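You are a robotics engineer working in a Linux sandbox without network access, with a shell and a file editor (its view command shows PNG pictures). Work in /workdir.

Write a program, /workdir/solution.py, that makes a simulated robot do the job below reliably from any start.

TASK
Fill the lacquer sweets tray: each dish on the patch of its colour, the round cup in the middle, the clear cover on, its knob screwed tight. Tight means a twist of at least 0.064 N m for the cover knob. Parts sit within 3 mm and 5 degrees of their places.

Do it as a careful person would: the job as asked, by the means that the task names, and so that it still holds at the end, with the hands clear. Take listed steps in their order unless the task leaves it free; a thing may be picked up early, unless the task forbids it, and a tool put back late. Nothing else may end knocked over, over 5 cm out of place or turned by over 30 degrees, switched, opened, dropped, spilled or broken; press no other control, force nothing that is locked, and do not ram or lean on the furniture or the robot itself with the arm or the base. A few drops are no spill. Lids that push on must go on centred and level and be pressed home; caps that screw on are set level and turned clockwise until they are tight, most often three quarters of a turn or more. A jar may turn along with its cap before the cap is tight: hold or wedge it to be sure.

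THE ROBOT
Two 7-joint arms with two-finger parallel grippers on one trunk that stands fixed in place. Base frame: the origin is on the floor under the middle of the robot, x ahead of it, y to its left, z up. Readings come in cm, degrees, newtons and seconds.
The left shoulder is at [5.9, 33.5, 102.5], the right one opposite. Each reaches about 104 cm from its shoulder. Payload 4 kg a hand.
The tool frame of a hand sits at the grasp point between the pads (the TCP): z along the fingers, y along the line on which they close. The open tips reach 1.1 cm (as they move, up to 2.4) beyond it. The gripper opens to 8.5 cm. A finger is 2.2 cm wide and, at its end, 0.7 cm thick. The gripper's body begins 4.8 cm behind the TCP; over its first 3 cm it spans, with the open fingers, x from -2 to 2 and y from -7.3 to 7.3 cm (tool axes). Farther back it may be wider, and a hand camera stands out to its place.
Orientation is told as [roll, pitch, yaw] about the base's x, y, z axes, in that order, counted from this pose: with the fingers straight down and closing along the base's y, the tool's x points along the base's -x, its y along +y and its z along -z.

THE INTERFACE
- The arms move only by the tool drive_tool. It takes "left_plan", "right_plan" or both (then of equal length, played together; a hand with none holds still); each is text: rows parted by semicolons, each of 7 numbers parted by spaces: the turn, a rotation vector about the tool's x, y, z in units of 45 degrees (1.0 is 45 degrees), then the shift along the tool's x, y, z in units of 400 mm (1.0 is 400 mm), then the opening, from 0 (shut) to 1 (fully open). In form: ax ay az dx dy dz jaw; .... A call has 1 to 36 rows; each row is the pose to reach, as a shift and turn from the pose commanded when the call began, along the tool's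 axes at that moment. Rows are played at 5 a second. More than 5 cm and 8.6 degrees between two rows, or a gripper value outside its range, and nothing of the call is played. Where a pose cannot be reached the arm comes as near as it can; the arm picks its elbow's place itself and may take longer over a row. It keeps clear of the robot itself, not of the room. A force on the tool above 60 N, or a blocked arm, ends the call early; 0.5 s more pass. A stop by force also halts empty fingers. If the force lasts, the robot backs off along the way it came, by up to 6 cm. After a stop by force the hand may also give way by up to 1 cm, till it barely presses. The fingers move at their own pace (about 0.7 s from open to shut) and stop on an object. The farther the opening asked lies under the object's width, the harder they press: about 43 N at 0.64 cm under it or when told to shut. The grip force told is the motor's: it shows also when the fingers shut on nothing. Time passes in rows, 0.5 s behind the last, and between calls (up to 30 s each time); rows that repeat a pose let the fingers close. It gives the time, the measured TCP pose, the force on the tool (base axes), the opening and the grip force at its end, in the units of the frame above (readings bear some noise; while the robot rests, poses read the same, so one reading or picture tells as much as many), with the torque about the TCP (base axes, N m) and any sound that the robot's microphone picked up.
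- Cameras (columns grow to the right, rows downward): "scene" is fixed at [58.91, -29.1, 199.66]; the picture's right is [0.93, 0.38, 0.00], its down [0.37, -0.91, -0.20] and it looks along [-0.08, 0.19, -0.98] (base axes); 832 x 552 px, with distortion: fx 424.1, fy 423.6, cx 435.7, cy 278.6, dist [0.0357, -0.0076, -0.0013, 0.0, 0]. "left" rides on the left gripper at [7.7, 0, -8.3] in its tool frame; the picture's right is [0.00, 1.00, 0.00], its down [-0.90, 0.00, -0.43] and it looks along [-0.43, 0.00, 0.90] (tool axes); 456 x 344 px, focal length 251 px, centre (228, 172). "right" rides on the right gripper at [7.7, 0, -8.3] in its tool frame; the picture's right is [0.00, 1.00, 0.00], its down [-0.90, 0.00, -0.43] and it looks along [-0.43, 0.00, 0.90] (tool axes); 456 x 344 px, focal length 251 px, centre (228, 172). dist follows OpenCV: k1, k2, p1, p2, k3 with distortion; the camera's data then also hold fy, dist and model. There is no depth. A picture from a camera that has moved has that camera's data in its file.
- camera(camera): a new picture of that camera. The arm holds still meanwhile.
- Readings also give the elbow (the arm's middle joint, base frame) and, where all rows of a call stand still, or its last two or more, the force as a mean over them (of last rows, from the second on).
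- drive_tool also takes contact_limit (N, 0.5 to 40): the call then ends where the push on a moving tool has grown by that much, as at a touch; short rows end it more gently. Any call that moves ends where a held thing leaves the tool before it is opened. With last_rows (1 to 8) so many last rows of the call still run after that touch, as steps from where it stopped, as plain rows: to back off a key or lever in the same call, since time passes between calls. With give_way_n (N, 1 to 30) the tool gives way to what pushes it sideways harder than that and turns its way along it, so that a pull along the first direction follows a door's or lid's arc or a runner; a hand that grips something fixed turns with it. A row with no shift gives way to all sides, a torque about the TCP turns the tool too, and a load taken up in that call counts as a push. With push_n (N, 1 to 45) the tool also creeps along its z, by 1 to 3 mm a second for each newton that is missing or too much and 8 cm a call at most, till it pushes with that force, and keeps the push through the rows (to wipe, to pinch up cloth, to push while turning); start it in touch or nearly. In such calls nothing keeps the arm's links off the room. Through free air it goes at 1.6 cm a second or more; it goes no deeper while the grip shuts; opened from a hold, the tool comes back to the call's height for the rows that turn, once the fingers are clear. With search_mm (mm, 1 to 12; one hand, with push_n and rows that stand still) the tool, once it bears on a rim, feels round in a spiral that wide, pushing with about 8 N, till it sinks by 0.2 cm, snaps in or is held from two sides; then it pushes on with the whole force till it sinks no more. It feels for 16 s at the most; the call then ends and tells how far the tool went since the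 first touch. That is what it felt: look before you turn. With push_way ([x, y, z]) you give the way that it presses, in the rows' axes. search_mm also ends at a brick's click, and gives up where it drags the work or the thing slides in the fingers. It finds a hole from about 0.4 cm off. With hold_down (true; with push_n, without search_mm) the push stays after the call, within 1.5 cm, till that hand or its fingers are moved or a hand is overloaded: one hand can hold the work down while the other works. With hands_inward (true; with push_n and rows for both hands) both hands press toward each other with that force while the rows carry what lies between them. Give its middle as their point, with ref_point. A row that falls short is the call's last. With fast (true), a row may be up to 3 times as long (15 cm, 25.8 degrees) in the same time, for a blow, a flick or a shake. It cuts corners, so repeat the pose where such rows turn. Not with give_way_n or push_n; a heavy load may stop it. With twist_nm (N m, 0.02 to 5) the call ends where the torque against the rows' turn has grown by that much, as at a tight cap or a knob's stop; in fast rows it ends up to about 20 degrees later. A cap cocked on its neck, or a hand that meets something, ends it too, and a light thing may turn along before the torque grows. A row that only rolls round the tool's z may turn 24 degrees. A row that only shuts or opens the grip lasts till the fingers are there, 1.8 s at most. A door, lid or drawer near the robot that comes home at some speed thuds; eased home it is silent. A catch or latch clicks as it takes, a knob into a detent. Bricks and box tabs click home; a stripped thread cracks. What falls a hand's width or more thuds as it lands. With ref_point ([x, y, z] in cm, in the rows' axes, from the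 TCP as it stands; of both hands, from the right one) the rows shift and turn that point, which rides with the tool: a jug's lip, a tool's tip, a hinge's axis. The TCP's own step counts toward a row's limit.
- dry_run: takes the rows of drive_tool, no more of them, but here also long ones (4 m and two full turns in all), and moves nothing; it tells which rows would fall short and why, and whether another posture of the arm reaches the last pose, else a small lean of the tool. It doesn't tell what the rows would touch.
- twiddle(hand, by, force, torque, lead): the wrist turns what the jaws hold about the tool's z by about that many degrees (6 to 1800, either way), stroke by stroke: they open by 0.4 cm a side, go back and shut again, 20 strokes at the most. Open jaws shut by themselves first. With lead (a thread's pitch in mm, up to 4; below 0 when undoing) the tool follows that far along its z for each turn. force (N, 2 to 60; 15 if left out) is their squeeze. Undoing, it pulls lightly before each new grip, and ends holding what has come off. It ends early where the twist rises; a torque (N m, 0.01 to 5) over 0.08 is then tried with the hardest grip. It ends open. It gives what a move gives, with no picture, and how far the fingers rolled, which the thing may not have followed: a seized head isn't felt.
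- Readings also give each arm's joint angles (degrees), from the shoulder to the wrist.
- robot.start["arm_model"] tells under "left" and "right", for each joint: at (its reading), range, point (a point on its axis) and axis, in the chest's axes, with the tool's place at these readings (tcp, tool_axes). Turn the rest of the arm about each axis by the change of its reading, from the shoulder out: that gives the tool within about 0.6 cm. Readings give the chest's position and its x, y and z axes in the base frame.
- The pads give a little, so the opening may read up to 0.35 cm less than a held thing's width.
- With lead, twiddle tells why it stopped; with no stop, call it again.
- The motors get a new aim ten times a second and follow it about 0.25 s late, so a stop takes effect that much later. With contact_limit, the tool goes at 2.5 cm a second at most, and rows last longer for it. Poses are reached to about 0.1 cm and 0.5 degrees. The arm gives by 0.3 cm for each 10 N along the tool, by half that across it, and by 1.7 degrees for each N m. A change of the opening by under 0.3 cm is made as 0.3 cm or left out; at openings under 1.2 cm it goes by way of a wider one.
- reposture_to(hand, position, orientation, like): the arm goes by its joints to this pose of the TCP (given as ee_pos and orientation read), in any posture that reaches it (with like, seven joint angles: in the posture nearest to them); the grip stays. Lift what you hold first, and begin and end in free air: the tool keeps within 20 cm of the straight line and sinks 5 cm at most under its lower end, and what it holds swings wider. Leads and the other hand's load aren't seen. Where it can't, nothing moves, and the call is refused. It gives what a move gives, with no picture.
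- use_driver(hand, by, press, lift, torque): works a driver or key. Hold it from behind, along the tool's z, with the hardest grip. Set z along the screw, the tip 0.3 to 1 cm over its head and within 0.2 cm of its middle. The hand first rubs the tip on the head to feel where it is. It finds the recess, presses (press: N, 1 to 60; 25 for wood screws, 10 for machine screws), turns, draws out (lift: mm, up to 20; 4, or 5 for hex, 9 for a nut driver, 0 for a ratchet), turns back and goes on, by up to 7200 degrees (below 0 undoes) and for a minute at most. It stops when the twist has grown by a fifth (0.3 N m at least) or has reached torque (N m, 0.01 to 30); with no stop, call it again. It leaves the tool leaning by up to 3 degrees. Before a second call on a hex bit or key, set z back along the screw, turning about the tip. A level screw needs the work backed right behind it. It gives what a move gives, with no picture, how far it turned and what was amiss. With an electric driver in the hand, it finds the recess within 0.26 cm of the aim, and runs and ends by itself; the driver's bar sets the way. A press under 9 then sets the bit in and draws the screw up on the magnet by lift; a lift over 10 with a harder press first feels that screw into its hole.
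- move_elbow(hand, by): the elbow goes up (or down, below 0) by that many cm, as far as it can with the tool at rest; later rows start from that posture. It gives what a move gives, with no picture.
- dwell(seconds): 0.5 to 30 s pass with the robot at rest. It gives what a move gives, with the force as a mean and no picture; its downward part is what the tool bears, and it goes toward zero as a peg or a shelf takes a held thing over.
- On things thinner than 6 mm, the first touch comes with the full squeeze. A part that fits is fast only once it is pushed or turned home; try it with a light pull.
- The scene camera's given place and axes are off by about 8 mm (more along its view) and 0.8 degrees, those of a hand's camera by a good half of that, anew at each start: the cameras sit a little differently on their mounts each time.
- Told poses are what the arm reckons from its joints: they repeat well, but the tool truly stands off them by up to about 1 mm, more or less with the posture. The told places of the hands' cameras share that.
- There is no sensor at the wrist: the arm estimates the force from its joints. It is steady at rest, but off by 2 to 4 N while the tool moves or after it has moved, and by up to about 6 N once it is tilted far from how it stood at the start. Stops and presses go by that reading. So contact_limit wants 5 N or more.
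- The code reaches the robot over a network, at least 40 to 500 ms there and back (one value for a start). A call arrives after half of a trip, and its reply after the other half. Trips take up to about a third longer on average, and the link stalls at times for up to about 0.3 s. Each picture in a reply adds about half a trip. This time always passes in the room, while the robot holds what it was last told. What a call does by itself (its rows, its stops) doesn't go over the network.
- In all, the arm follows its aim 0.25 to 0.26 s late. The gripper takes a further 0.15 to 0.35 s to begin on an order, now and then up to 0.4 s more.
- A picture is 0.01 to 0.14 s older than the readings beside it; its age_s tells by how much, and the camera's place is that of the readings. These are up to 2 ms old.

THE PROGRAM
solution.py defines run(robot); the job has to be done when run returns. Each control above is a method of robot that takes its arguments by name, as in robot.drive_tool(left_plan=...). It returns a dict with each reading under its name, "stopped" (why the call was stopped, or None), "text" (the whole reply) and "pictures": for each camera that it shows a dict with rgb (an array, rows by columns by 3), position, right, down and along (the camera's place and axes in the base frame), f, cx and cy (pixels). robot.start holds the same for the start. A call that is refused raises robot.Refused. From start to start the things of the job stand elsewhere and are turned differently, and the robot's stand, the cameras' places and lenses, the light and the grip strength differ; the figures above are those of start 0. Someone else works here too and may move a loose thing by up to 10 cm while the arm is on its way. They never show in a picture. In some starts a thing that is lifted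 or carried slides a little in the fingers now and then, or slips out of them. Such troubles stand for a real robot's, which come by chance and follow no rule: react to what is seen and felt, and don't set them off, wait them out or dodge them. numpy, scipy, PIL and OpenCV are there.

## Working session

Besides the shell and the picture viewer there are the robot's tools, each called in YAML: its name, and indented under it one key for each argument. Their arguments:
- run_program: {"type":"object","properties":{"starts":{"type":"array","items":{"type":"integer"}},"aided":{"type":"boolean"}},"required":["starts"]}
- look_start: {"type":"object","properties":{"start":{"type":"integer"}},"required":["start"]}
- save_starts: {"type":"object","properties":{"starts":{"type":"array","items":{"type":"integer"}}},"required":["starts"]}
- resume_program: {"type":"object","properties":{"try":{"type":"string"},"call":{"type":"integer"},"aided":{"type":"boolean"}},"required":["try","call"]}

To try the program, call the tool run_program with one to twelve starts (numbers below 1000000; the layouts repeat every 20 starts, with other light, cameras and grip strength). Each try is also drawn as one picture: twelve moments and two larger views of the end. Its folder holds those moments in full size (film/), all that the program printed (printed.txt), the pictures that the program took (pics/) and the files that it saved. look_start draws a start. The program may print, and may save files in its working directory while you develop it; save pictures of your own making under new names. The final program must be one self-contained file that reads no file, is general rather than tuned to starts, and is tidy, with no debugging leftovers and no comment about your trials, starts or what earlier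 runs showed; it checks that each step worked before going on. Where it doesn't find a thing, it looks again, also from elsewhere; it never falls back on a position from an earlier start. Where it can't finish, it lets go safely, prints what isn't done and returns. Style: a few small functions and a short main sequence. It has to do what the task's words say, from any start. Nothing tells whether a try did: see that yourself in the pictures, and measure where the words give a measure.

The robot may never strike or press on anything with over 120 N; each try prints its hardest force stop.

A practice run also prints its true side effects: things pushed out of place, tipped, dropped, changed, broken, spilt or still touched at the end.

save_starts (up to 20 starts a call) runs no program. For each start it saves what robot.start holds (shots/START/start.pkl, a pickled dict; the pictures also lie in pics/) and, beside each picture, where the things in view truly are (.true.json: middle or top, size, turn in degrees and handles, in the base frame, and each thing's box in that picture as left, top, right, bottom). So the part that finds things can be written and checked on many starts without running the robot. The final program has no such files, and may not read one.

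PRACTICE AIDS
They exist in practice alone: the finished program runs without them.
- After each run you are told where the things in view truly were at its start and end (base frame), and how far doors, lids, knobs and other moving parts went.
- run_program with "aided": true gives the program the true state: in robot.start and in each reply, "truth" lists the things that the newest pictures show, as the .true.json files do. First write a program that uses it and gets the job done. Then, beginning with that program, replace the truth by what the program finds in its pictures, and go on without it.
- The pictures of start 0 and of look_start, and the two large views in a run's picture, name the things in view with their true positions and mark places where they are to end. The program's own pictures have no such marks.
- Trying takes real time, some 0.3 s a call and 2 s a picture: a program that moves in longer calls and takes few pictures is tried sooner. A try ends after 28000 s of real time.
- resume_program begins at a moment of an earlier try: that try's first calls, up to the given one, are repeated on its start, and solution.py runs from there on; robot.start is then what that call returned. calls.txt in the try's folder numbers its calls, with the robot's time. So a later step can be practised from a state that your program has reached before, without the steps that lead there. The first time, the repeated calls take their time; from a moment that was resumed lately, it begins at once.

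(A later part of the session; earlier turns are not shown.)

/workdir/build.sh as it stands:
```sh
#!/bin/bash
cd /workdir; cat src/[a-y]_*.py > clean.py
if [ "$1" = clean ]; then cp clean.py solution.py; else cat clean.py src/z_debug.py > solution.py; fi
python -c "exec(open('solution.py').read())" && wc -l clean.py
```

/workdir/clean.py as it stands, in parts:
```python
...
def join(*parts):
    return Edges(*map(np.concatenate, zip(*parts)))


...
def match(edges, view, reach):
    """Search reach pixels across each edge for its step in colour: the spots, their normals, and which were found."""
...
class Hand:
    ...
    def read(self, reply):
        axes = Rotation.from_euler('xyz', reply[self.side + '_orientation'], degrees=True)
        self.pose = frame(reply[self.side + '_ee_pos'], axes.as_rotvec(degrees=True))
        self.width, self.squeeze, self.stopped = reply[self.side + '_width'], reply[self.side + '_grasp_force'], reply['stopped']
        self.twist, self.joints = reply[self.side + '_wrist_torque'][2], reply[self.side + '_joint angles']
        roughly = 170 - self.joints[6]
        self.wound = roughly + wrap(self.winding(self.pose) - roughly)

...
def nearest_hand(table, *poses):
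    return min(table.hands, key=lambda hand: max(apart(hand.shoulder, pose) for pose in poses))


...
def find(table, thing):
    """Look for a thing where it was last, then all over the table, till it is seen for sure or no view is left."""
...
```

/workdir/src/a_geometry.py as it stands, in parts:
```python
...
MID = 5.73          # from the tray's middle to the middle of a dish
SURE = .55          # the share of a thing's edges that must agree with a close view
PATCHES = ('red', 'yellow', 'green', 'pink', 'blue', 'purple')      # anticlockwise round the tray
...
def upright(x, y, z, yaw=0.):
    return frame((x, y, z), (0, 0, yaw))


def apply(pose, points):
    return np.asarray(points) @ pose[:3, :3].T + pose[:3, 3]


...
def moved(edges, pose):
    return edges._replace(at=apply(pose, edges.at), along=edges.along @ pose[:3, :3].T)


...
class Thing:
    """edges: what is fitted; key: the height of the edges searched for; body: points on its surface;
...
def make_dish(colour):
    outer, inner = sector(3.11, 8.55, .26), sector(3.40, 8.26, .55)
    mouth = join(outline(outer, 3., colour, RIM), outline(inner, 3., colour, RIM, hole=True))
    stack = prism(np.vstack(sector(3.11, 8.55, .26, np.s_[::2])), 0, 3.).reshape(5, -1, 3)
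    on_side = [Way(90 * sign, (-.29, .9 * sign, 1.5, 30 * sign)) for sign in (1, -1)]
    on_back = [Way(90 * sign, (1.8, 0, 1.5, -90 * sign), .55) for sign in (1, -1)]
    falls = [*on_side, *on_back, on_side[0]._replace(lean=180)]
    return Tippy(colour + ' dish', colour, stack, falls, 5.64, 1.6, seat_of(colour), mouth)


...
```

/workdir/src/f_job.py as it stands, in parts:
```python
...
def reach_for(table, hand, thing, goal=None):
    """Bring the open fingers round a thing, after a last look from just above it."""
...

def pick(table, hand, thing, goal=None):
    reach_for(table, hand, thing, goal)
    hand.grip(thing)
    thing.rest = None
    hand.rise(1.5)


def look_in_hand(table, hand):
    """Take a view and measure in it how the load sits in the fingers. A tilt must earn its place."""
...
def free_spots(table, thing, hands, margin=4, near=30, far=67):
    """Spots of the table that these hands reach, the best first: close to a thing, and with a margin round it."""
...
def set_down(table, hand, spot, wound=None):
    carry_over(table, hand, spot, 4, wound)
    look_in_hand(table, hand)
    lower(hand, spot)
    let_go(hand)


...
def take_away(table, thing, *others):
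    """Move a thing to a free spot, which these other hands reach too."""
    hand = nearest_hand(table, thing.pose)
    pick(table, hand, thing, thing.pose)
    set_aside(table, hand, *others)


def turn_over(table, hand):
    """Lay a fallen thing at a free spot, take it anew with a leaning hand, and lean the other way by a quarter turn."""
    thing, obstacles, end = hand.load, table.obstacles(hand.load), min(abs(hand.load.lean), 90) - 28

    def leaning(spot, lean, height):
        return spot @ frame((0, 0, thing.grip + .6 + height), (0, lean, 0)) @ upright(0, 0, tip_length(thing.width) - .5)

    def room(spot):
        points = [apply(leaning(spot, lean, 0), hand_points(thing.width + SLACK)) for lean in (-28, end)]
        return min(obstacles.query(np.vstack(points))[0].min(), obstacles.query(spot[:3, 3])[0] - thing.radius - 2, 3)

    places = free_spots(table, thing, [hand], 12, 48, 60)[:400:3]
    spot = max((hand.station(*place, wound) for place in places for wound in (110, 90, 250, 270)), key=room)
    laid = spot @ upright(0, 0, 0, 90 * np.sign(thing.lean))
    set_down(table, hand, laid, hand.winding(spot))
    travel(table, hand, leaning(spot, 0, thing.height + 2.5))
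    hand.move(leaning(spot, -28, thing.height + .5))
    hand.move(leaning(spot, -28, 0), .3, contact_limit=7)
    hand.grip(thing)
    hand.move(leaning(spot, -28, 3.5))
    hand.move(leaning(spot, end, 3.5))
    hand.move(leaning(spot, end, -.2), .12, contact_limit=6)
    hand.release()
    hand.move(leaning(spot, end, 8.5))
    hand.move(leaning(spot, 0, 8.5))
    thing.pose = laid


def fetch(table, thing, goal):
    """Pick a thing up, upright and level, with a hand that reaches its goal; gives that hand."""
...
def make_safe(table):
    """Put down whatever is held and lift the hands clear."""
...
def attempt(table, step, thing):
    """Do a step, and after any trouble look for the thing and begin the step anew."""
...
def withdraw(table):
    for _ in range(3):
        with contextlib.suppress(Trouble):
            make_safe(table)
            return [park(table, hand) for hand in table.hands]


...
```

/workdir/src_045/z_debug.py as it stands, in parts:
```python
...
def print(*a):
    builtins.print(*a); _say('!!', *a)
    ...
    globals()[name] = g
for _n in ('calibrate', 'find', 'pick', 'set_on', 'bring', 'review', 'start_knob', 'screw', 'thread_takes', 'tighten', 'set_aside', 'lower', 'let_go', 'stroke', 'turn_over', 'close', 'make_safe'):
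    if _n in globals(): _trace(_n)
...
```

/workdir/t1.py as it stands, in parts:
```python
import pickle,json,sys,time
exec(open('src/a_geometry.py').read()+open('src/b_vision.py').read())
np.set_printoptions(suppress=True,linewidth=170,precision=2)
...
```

View /workdir/v/s.png

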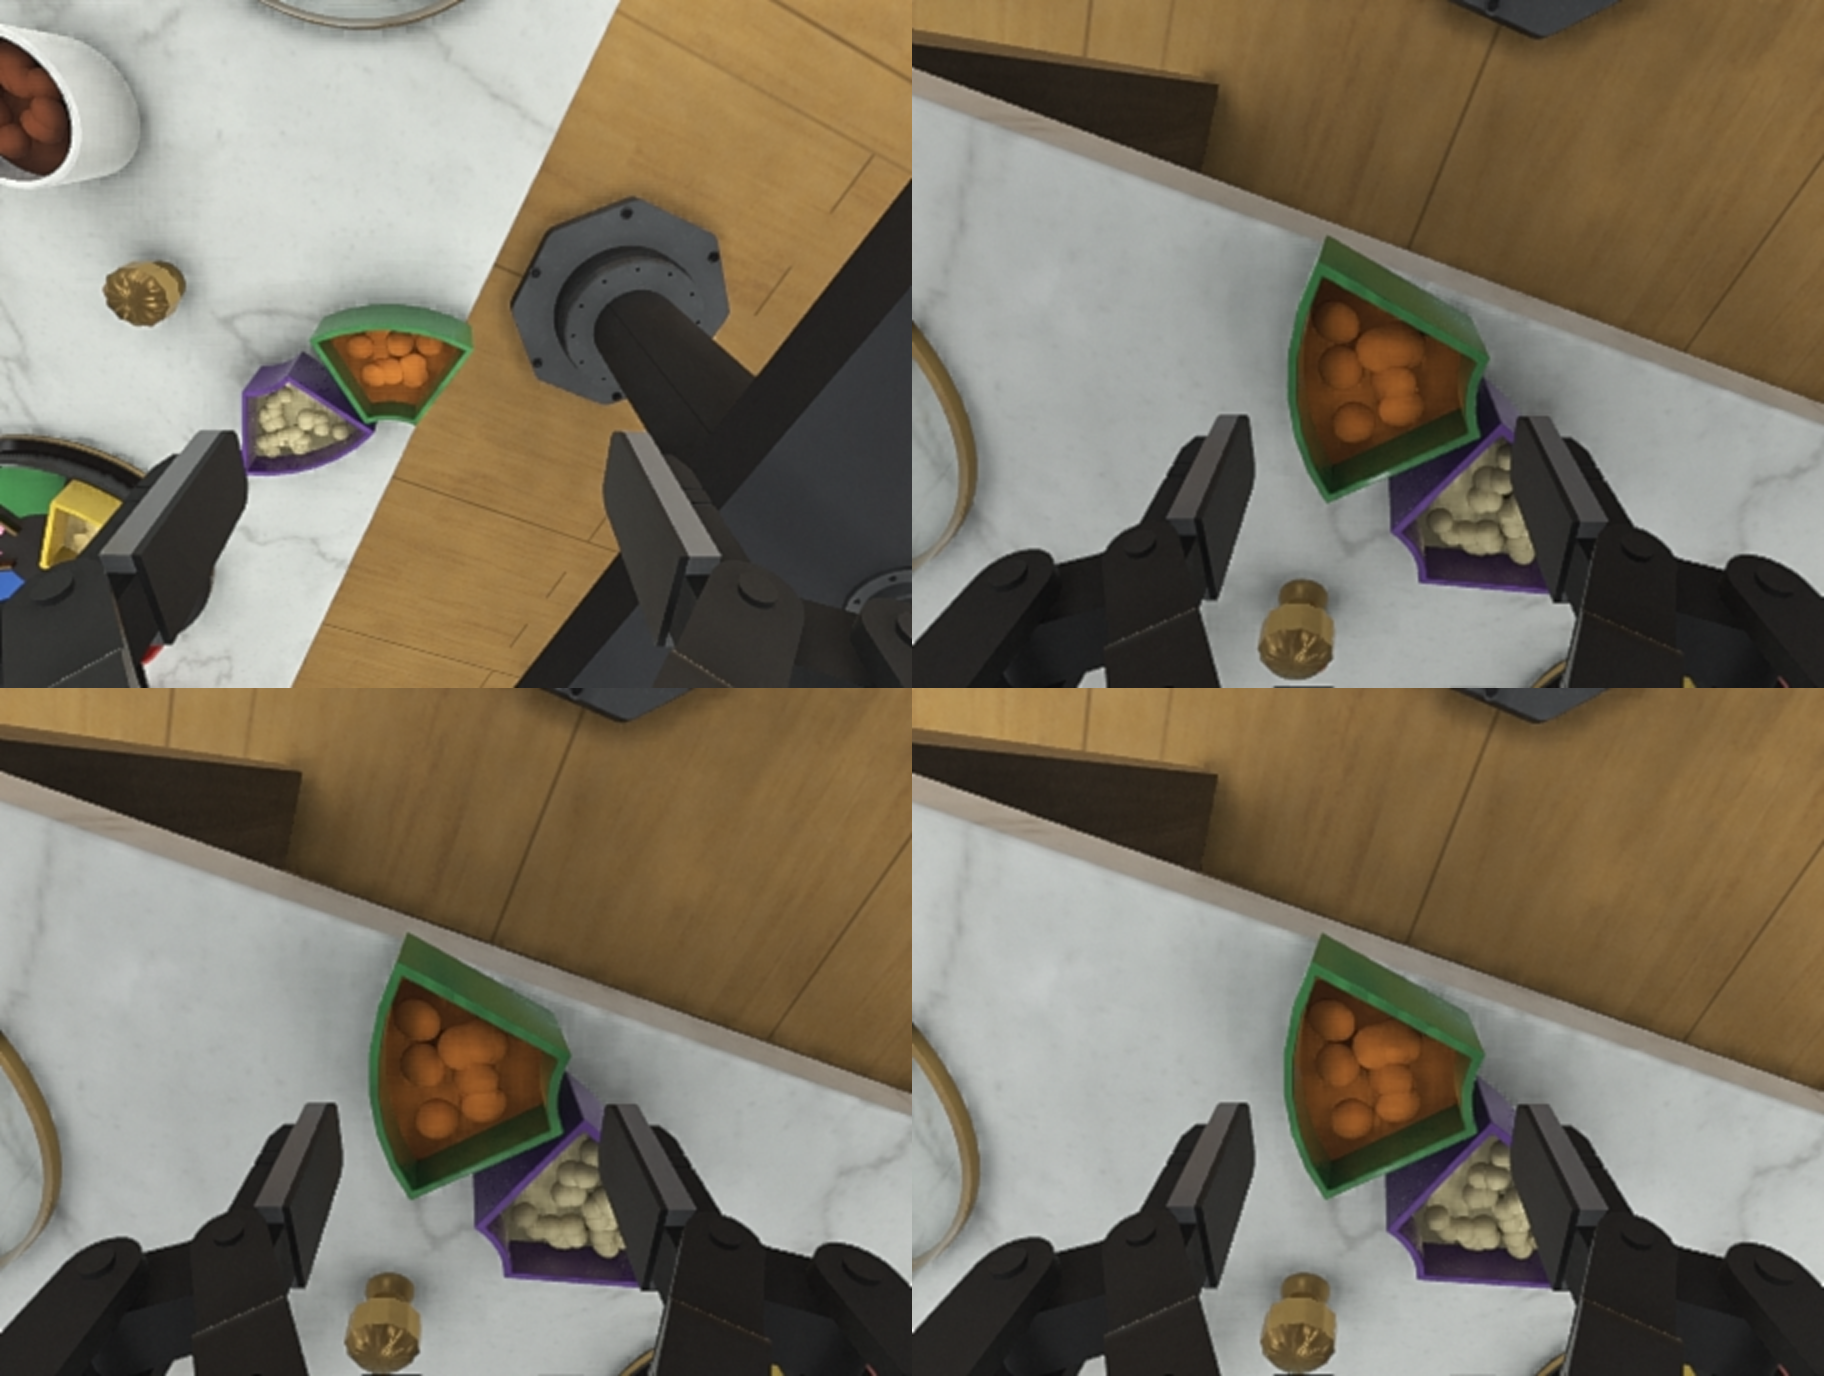

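```bash
cd /workdir; python - <<'E'
def sub(f,a,b):
    s=open(f).read(); assert s.count(a)==1,(f,a,s.count(a)); open(f,'w').write(s.replace(a,b))
F='src/f_job.py'
sub(F,"""def pick(table, hand, thing, goal=None):
    reach_for(table, hand, thing, goal)
""","""def pick(table, hand, thing, goal=None):
    try:
        reach_for(table, hand, thing, goal)
    except Trouble:
        if thing in table.dishes and not thing.lean:
            pull_clear(table, thing)
        raise
""")
sub(F,'''def turn_over(table, hand):''','''def pull_clear(table, dish):
    """Move a dish to a free spot by its outer corners, for when no finger fits beside its ends."""
    across = upright(CORNERS, 0, 0, -90)
    edges, body = moved(dish.edges, inv(across)), apply(inv(across), dish.body)
    crosswise = Thing(dish.name, edges, dish.key, body, np.ptp(body[:, 0]), dish.grip, is_round=False)
    crosswise.pose, dish.pose, dish.rest = dish.pose @ across, None, None
    try:
        take_away(table, crosswise)
    finally:
        dish.pose = crosswise.pose @ inv(across)


def turn_over(table, hand):''')
A='src/a_geometry.py'
sub(A,"SURE = .55 ","CORNERS = 1.8       # from the middle of a dish to the line between its outer corners\nSURE = .55 ")
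sub(A,"(1.8, 0, 1.5, -90 * sign)","(CORNERS, 0, 1.5, -90 * sign)")
sub('src/z_debug.py',"'turn_over', 'close'","'turn_over', 'pull_clear', 'close'")
E
cat > b17.py <<'E'
def body(table, robot):
    by = {d.colour: d for d in table.dishes}
    def stage(table, pair):
        a, b, where = pair
        hand = nearest_hand(table, a.pose)
        # b's outer corner next to a's narrow end or outer wall
        place = a.pose @ (upright(-2.75 - 4.05 - .25, 1.8, 0, -90) if where == 'in' else upright(2.82 + 4.05 + .15, -1.8, 0, 90))
        hand = fetch(table, b, place)
        set_down(table, hand, place)
        print('staged', a.name, where)
    for a, b, where in PAIRS:
        a, b = by[a], by[b]
        try:
            find(table, a)
            take_away(table, a); find(table, a)
            stage(table, (a, b, where))
            attempt(table, bring, a); print('brought')
            attempt(table, bring, b); print('brought')
        except Trouble as t: print('FAILED', t); make_safe(table)
    withdraw(table)
PAIRS = [('yellow', 'blue', 'in'), ('pink', 'red', 'out'), ('purple', 'green', 'out')]
E
python - <<'E'
import re
s=open('/workdir/b17.py').read()
s=s.replace("take_away(table, a); find(table, a)","""hand = nearest_hand(table, a.pose); pick(table, hand, a, a.pose)
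            set_down(table, hand, upright(*free_spots(table, a, [hand], 12, 40, 62)[0], 0)); find(table, a)""")
open('/workdir/b17.py','w').write(s)
E
python mkresume.py 044_start106 59 b17.py
```

```text
1174 clean.py
```

resume_program:
  try: "044_start106"
  call: 58

```text
start 106: the program ran to its end; ended at 701 s after 299 calls; force stops 0; side effects: none; picture: runs/048_start106/film.png
truly, at the start (base frame, cm): lacquer sweets tray middle [62.9, 13.1, 83.0], turned 88.0 degrees; red sweets dish middle [66.6, 32.5, 83.5], turned -22.0 degrees; yellow sweets dish middle [51.7, 41.1, 83.5], turned -50.0 degrees; green sweets dish middle [68.6, -3.2, 83.5], turned 5.0 degrees; pink sweets dish middle [52.5, 30.3, 83.5], turned 168.0 degrees; blue sweets dish middle [63.6, 45.4, 83.5], turned 71.0 degrees; purple sweets dish middle [51.7, -4.9, 83.5], turned 45.0 degrees; round sweets cup middle [65.5, -15.5, 84.2], turned -90.0 degrees; clear tray cover middle [58.4, -32.3, 85.0], turned -23.0 degrees; cover knob middle [60.5, -8.8, 83.5], turned 68.0 degrees; pestle middle [78.0, 25.0, 90.0], turned -90.0 degrees
truly, at the end (base frame, cm): lacquer sweets tray middle [62.9, 13.1, 83.0], turned 88.0 degrees; red sweets dish middle [57.2, 13.3, 84.3], turned 88.0 degrees; yellow sweets dish middle [51.5, 60.9, 83.5], turned -90.0 degrees; green sweets dish middle [65.7, 8.1, 84.3], turned -152.0 degrees; pink sweets dish middle [68.6, 12.8, 84.3], turned -92.0 degrees; blue sweets dish middle [63.6, 45.4, 83.5], turned 64.0 degrees; purple sweets dish middle [60.3, 18.1, 84.3], turned 28.0 degrees; round sweets cup middle [65.5, -15.5, 84.2], turned -90.0 degrees; clear tray cover middle [58.4, -32.3, 85.0], turned -23.0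 degrees; cover knob middle [60.5, -8.8, 83.5], turned 68.0 degrees
truly, parts that move: citrus press ram slides from 0 (shut) to 70 (open) mm: 0 at the start, 0 to 0 on the way, 0 at the end
FAILED the blue dish slipped out of the fingers
staged pink dish out
Trouble: the fingers did not get round the pink dish
brought
Trouble: the red dish slipped out of the fingers
brought
staged purple dish out
Trouble: the fingers did not get round the purple dish
brought
brought
```

```bash
cd /workdir; cat > brief.py <<'E'
import re,sys,glob
best=None;out=[]
def flush():
    global best
    if best: out.append('      best '+best[1]); best=None
for l in open(glob.glob(f'runs/{sys.argv[1]}*/debug.txt')[0]):
    l=l.rstrip()
    m=re.match(r'\s+search ((?:\w+ dish|cup|knob|cover)\S+) (\(.*\)) ([\d.]+)',l)
    if m:
        if not best or float(m[3])>best[0]: best=(float(m[3]),l.strip()[7:])
        continue
    flush()
    if l.startswith('!!') or re.match(r'> (turn_over|pull_clear|find|pick|set_aside)',l): out.append(l[:90])
    elif 'LOOK' in l: out.append(l[:20])
    elif 'stopped' in l and 'contact_limit\': 7' in l: out.append(l[:50]+' STOP')
s='\n'.join(out); s=re.sub(r'LOOK (\w)\w+\n +best',r'L\1',s); s=re.sub(r'\n +\d+ LOOK \w+(?=\n)','',s)
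print(s)
E
python brief.py 048 | sed -n '/staged pink/,$p'; grep -A32 -m1 "> pull_clear" runs/048*/debug.txt | cut -c1-150
```

```text
!! staged pink dish out
> pick  left pink dish
  65 Ll pink dish0 (51.00,31.92,82.00 y0.3 t0.0) 1.00
  67 t263.0 l n10 (51.07,31.90,86.66 y90.5 t0.4) w STOP
  70 Ll pink dish0 (50.99,31.88,82.00 y0.3 t0.0) 1.00
  72 t270.5 l n10 (51.02,31.84,86.65 y90.0 t0.0) w STOP
  75 Ll pink dish0 (50.98,31.90,82.00 y0.3 t0.0) 1.00
  77 t278.0 l n10 (50.98,31.87,86.71 y90.4 t0.1) w STOP
  80 Ll pink dish0 (50.99,31.91,82.00 y0.3 t0.0) 1.00
  82 t285.4 l n10 (51.05,31.92,86.67 y90.4 t0.6) w STOP
  85 Ll pink dish0 (50.99,31.90,82.00 y0.2 t0.0) 1.00
  87 t292.9 l n10 (51.08,31.96,86.67 y90.0 t0.3) w STOP
  90 Ll pink dish0 (50.99,31.92,82.00 y0.3 t0.0) 1.00
  92 t300.3 l n10 (51.06,31.88,86.65 y90.5 t0.2) w STOP
> pull_clear  pink dish
> pick  left pink dish
  95 Ll pink dish0 (52.83,31.98,82.00 y-89.6 t0.0) 1.00
> set_aside  left
!! Trouble: the fingers did not get round the pink dish
> find  pink dish
  110 Ll pink dish0 (50.13,40.95,82.00 y0.3 t0.0) 1.00
> pick  left pink dish
  112 Ll pink dish0 (50.17,41.02,82.00 y0.4 t0.0) 1.00
!! brought
> pick  left red dish
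  134 Ll red dish0 (58.07,30.10,82.00 y89.9 t0.0) 0.98
!! Trouble: the red dish slipped out of the fingers
> find  red dish
  142 Ll red dish0 (58.67,29.88,82.00 y84.6 t0.0) 1.00
> pick  left red dish
  144 Ll red dish0 (58.71,29.86,82.00 y84.3 t0.0) 1.00
!! brought
> find  purple dish
  163 Ll purple dish0 (51.65,-4.81,82.00 y135.1 t0.0) 1.00
> pick  right purple dish
  170 Lr purple dish0 (51.75,-4.74,82.00 y134.7 t0.0) 1.00
> find  purple dish
  185 Lr purple dish0 (50.99,-2.02,82.00 y-0.1 t0.0) 1.00
> pick  right green dish
  189 Lr green dish0 (68.61,-3.02,82.00 y94.4 t0.0) 0.98
!! staged purple dish out
> pick  left purple dish
  207 Ll purple dish0 (50.94,-2.12,82.00 y0.2 t0.0) 1.00
  209 t532.3 l n10 (51.05,-2.13,86.70 y90.2 t0.4)  STOP
  212 Ll purple dish0 (50.92,-2.11,82.00 y0.0 t0.0) 1.00
  214 t540.9 l n10 (50.97,-2.18,86.70 y90.3 t0.4)  STOP
  217 Ll purple dish0 (50.95,-2.08,82.00 y0.1 t0.0) 1.00
  219 t548.9 l n10 (51.02,-2.11,86.68 y89.9 t0.2)  STOP
  222 Ll purple dish0 (50.93,-2.11,82.00 y-0.0 t0.0) 1.00
  224 t557.4 l n10 (50.96,-2.14,86.71 y90.0 t0.0)  STOP
  227 Ll purple dish0 (50.94,-2.12,82.00 y0.1 t0.0) 1.00
  229 t565.6 l n10 (50.91,-2.12,86.72 y90.0 t0.1)  STOP
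  232 Ll purple dish0 (50.94,-2.09,82.00 y0.1 t0.0) 1.00
  234 t573.7 l n10 (50.97,-2.06,86.69 y90.1 t0.5)  STOP
> pull_clear  purple dish
> pick  right purple dish
  240 Lr purple dish0 (52.74,-1.89,82.00 y-89.9 t0.0) 1.00
> set_aside  right
!! Trouble: the fingers did not get round the purple dish
> find  purple dish
  256 Lr purple dish0 (49.26,-14.06,82.00 y0.3 t0.0) 1.00
> pick  left purple dish
  261 Ll purple dish0 (49.24,-14.19,82.00 y0.2 t0.0) 1.00
!! brought
> pick  left green dish
  280 Ll green dish0 (58.13,-4.01,82.00 y90.3 t0.0) 1.00
!! brought
> pull_clear  pink dish
> pick  left pink dish
  94 t305.1 l n16 (52.69,31.97,87.62 y-179.5 t0.5) w182 j [6, 32, 7, 97, -5, 52, 3] jaw 8.51 0.1 F[0.3, -0.5, 0.5] Tz -0.02   
  95 LOOK left
     search pink dish0 (52.83,31.98,82.00 y-89.6 t0.0) 1.00
  96 t306.1 l n1 (52.85,31.97,87.62 y-179.6 t0.5) w182 j [6, 32, 7, 96, -5, 52, 3] jaw 8.51 0.1 F[1.9, -1.0, 0.6] Tz 0.03   
  97 t308.6 l n10 (52.79,31.93,84.76 y-179.6 t0.1) w182 j [6, 34, 7, 99, -5, 47, 3] jaw 8.51 0.0 F[-0.3, -0.9, 0.0] Tz 0.04 {'contact_limit': 7}  
  98 t309.8 l n1 (52.80,31.94,84.81 y-179.6 t0.2) w182 j [6, 34, 7, 99, -5, 47, 3] jaw 8.13 33.5 F[-0.1, -0.3, 1.0] Tz 0.01   
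  99 t310.6 l n1 (52.70,31.94,86.24 y-179.6 t0.1) w182 j [6, 33, 7, 98, -5, 49, 3] jaw 8.13 33.2 F[1.3, -1.4, 0.1] Tz -0.09   
> set_aside  left
  100 t311.7 l n2 (52.66,31.98,88.84 y-179.6 t0.1) w182 j [6, 31, 7, 96, -5, 53, 3] jaw 8.13 33.5 F[1.3, 0.0, -0.6] Tz -0.11   
  101 t314.7 l n8 (52.03,40.98,88.78 y-179.6 t0.4) w171 j [-5, 31, 7, 96, -4, 54, 14] jaw 8.13 41.5 F[1.7, -0.1, -0.3] Tz -0.01   
  102 LOOK left
     hold (-0.03,-0.03,-2.81 y90.0 t0.2) -> (-0.01,0.02,-2.86 y89.9 t0.3) [-0.1   0.01 -0.15]
> lower left
  103 t315.6 l n1 (52.00,40.98,88.76 y-179.5 t0.2) w171 j [-5, 31, 7, 96, -5, 53, 14] jaw 8.13 41.2 F[0.3, 1.1, 0.5] Tz 0.0   
  104 t320.2 l n20 (52.01,41.01,86.39 y-179.6 t0.1) w171 j [-6, 33, 7, 98, -5, 49, 14] jaw 8.13 41.5 F[2.5, -0.7, 1.2] Tz 0.05 {'contact_limit': 6}  
  105 t324.3 l n17 (51.98,41.00,84.82 y-179.6 t0.3) w171 j [-5, 34, 7, 99, -5, 47, 14] jaw 8.13 41.9 F[2.3, 0.3, 1.1] Tz -0.11 {'contact_limit': 6} st
   < lower -0.03800532602916462
> let_go left
  106 t325.3 l n1 (51.98,41.00,84.82 y-179.6 t0.3) w171 j [-5, 34, 7, 99, -5, 47, 14] jaw 8.51 0.1 F[2.4, 0.4, 0.9] Tz -0.09   
  107 t326.4 l n3 (51.93,41.02,89.85 y-179.6 t0.4) w171 j [-5, 30, 7, 96, -4, 54, 14] jaw 8.51 0.0 F[0.6, -1.2, -0.1] Tz 0.01   
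!! Trouble: the fingers did not get round the pink dish
> make_safe 
  108 t327.6 l n3 (51.86,40.99,94.78 y-179.6 t0.4) w171 j [-5, 26, 8, 92, -4, 62, 13] jaw 8.51 0.0 F[0.3, -1.5, 0.9] Tz -0.04   
> find  pink dish
  109 t329.2 l n5 (50.22,40.98,99.00 y-179.1 t0.2) w171 j [-5, 22, 8, 90, -3, 68, 12] jaw 8.51 0.1 F[0.3, -0.4, 0.9] Tz 0.03   
  110 LOOK left
     search pink dish0 (50.13,40.95,82.00 y0.3 t0.0) 1.00
     search pink dish90 (51.34,41.14,82.00 y87.9 t0.0) 0.34
     search pink dish-90 (50.51,41.35,82.00 y50.0 t0.0) 0.34
     search pink dish90 (50.00,40.73,82.00 y-48.7 t0.0) 0.15
     search pink dish-90 (50.76,40.93,82.00 y89.5 t0.0) 0.32
```

```bash
cd /workdir; ./build.sh; cp -r src src_049; cat chk.py
```

```text
1174 clean.py
# each line: start, then x y yaw of tray, red, yellow, green, pink, blue, purple, then x y of cup, cover
import sys, numpy as np
for line in sys.stdin:
    v=[float(x) for x in line.split()]
    if not v: continue
    s,t,d,c=v[0],v[1:4],np.reshape(v[4:22],(6,3)),np.reshape(v[22:26],(2,2))
    a=np.radians(t[2]+90+60*np.arange(6)); want=np.c_[t[0]+5.73*np.cos(a),t[1]+5.73*np.sin(a)]
    print(int(s),'dish mm',np.round(10*np.linalg.norm(d[:,:2]-want,axis=1),1).max(),'deg',np.abs((d[:,2]-t[2]-60*np.arange(6)+180)%360-180).max(),'cup, cover mm',np.round(10*np.linalg.norm(c-t[:2],axis=1),1))
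```

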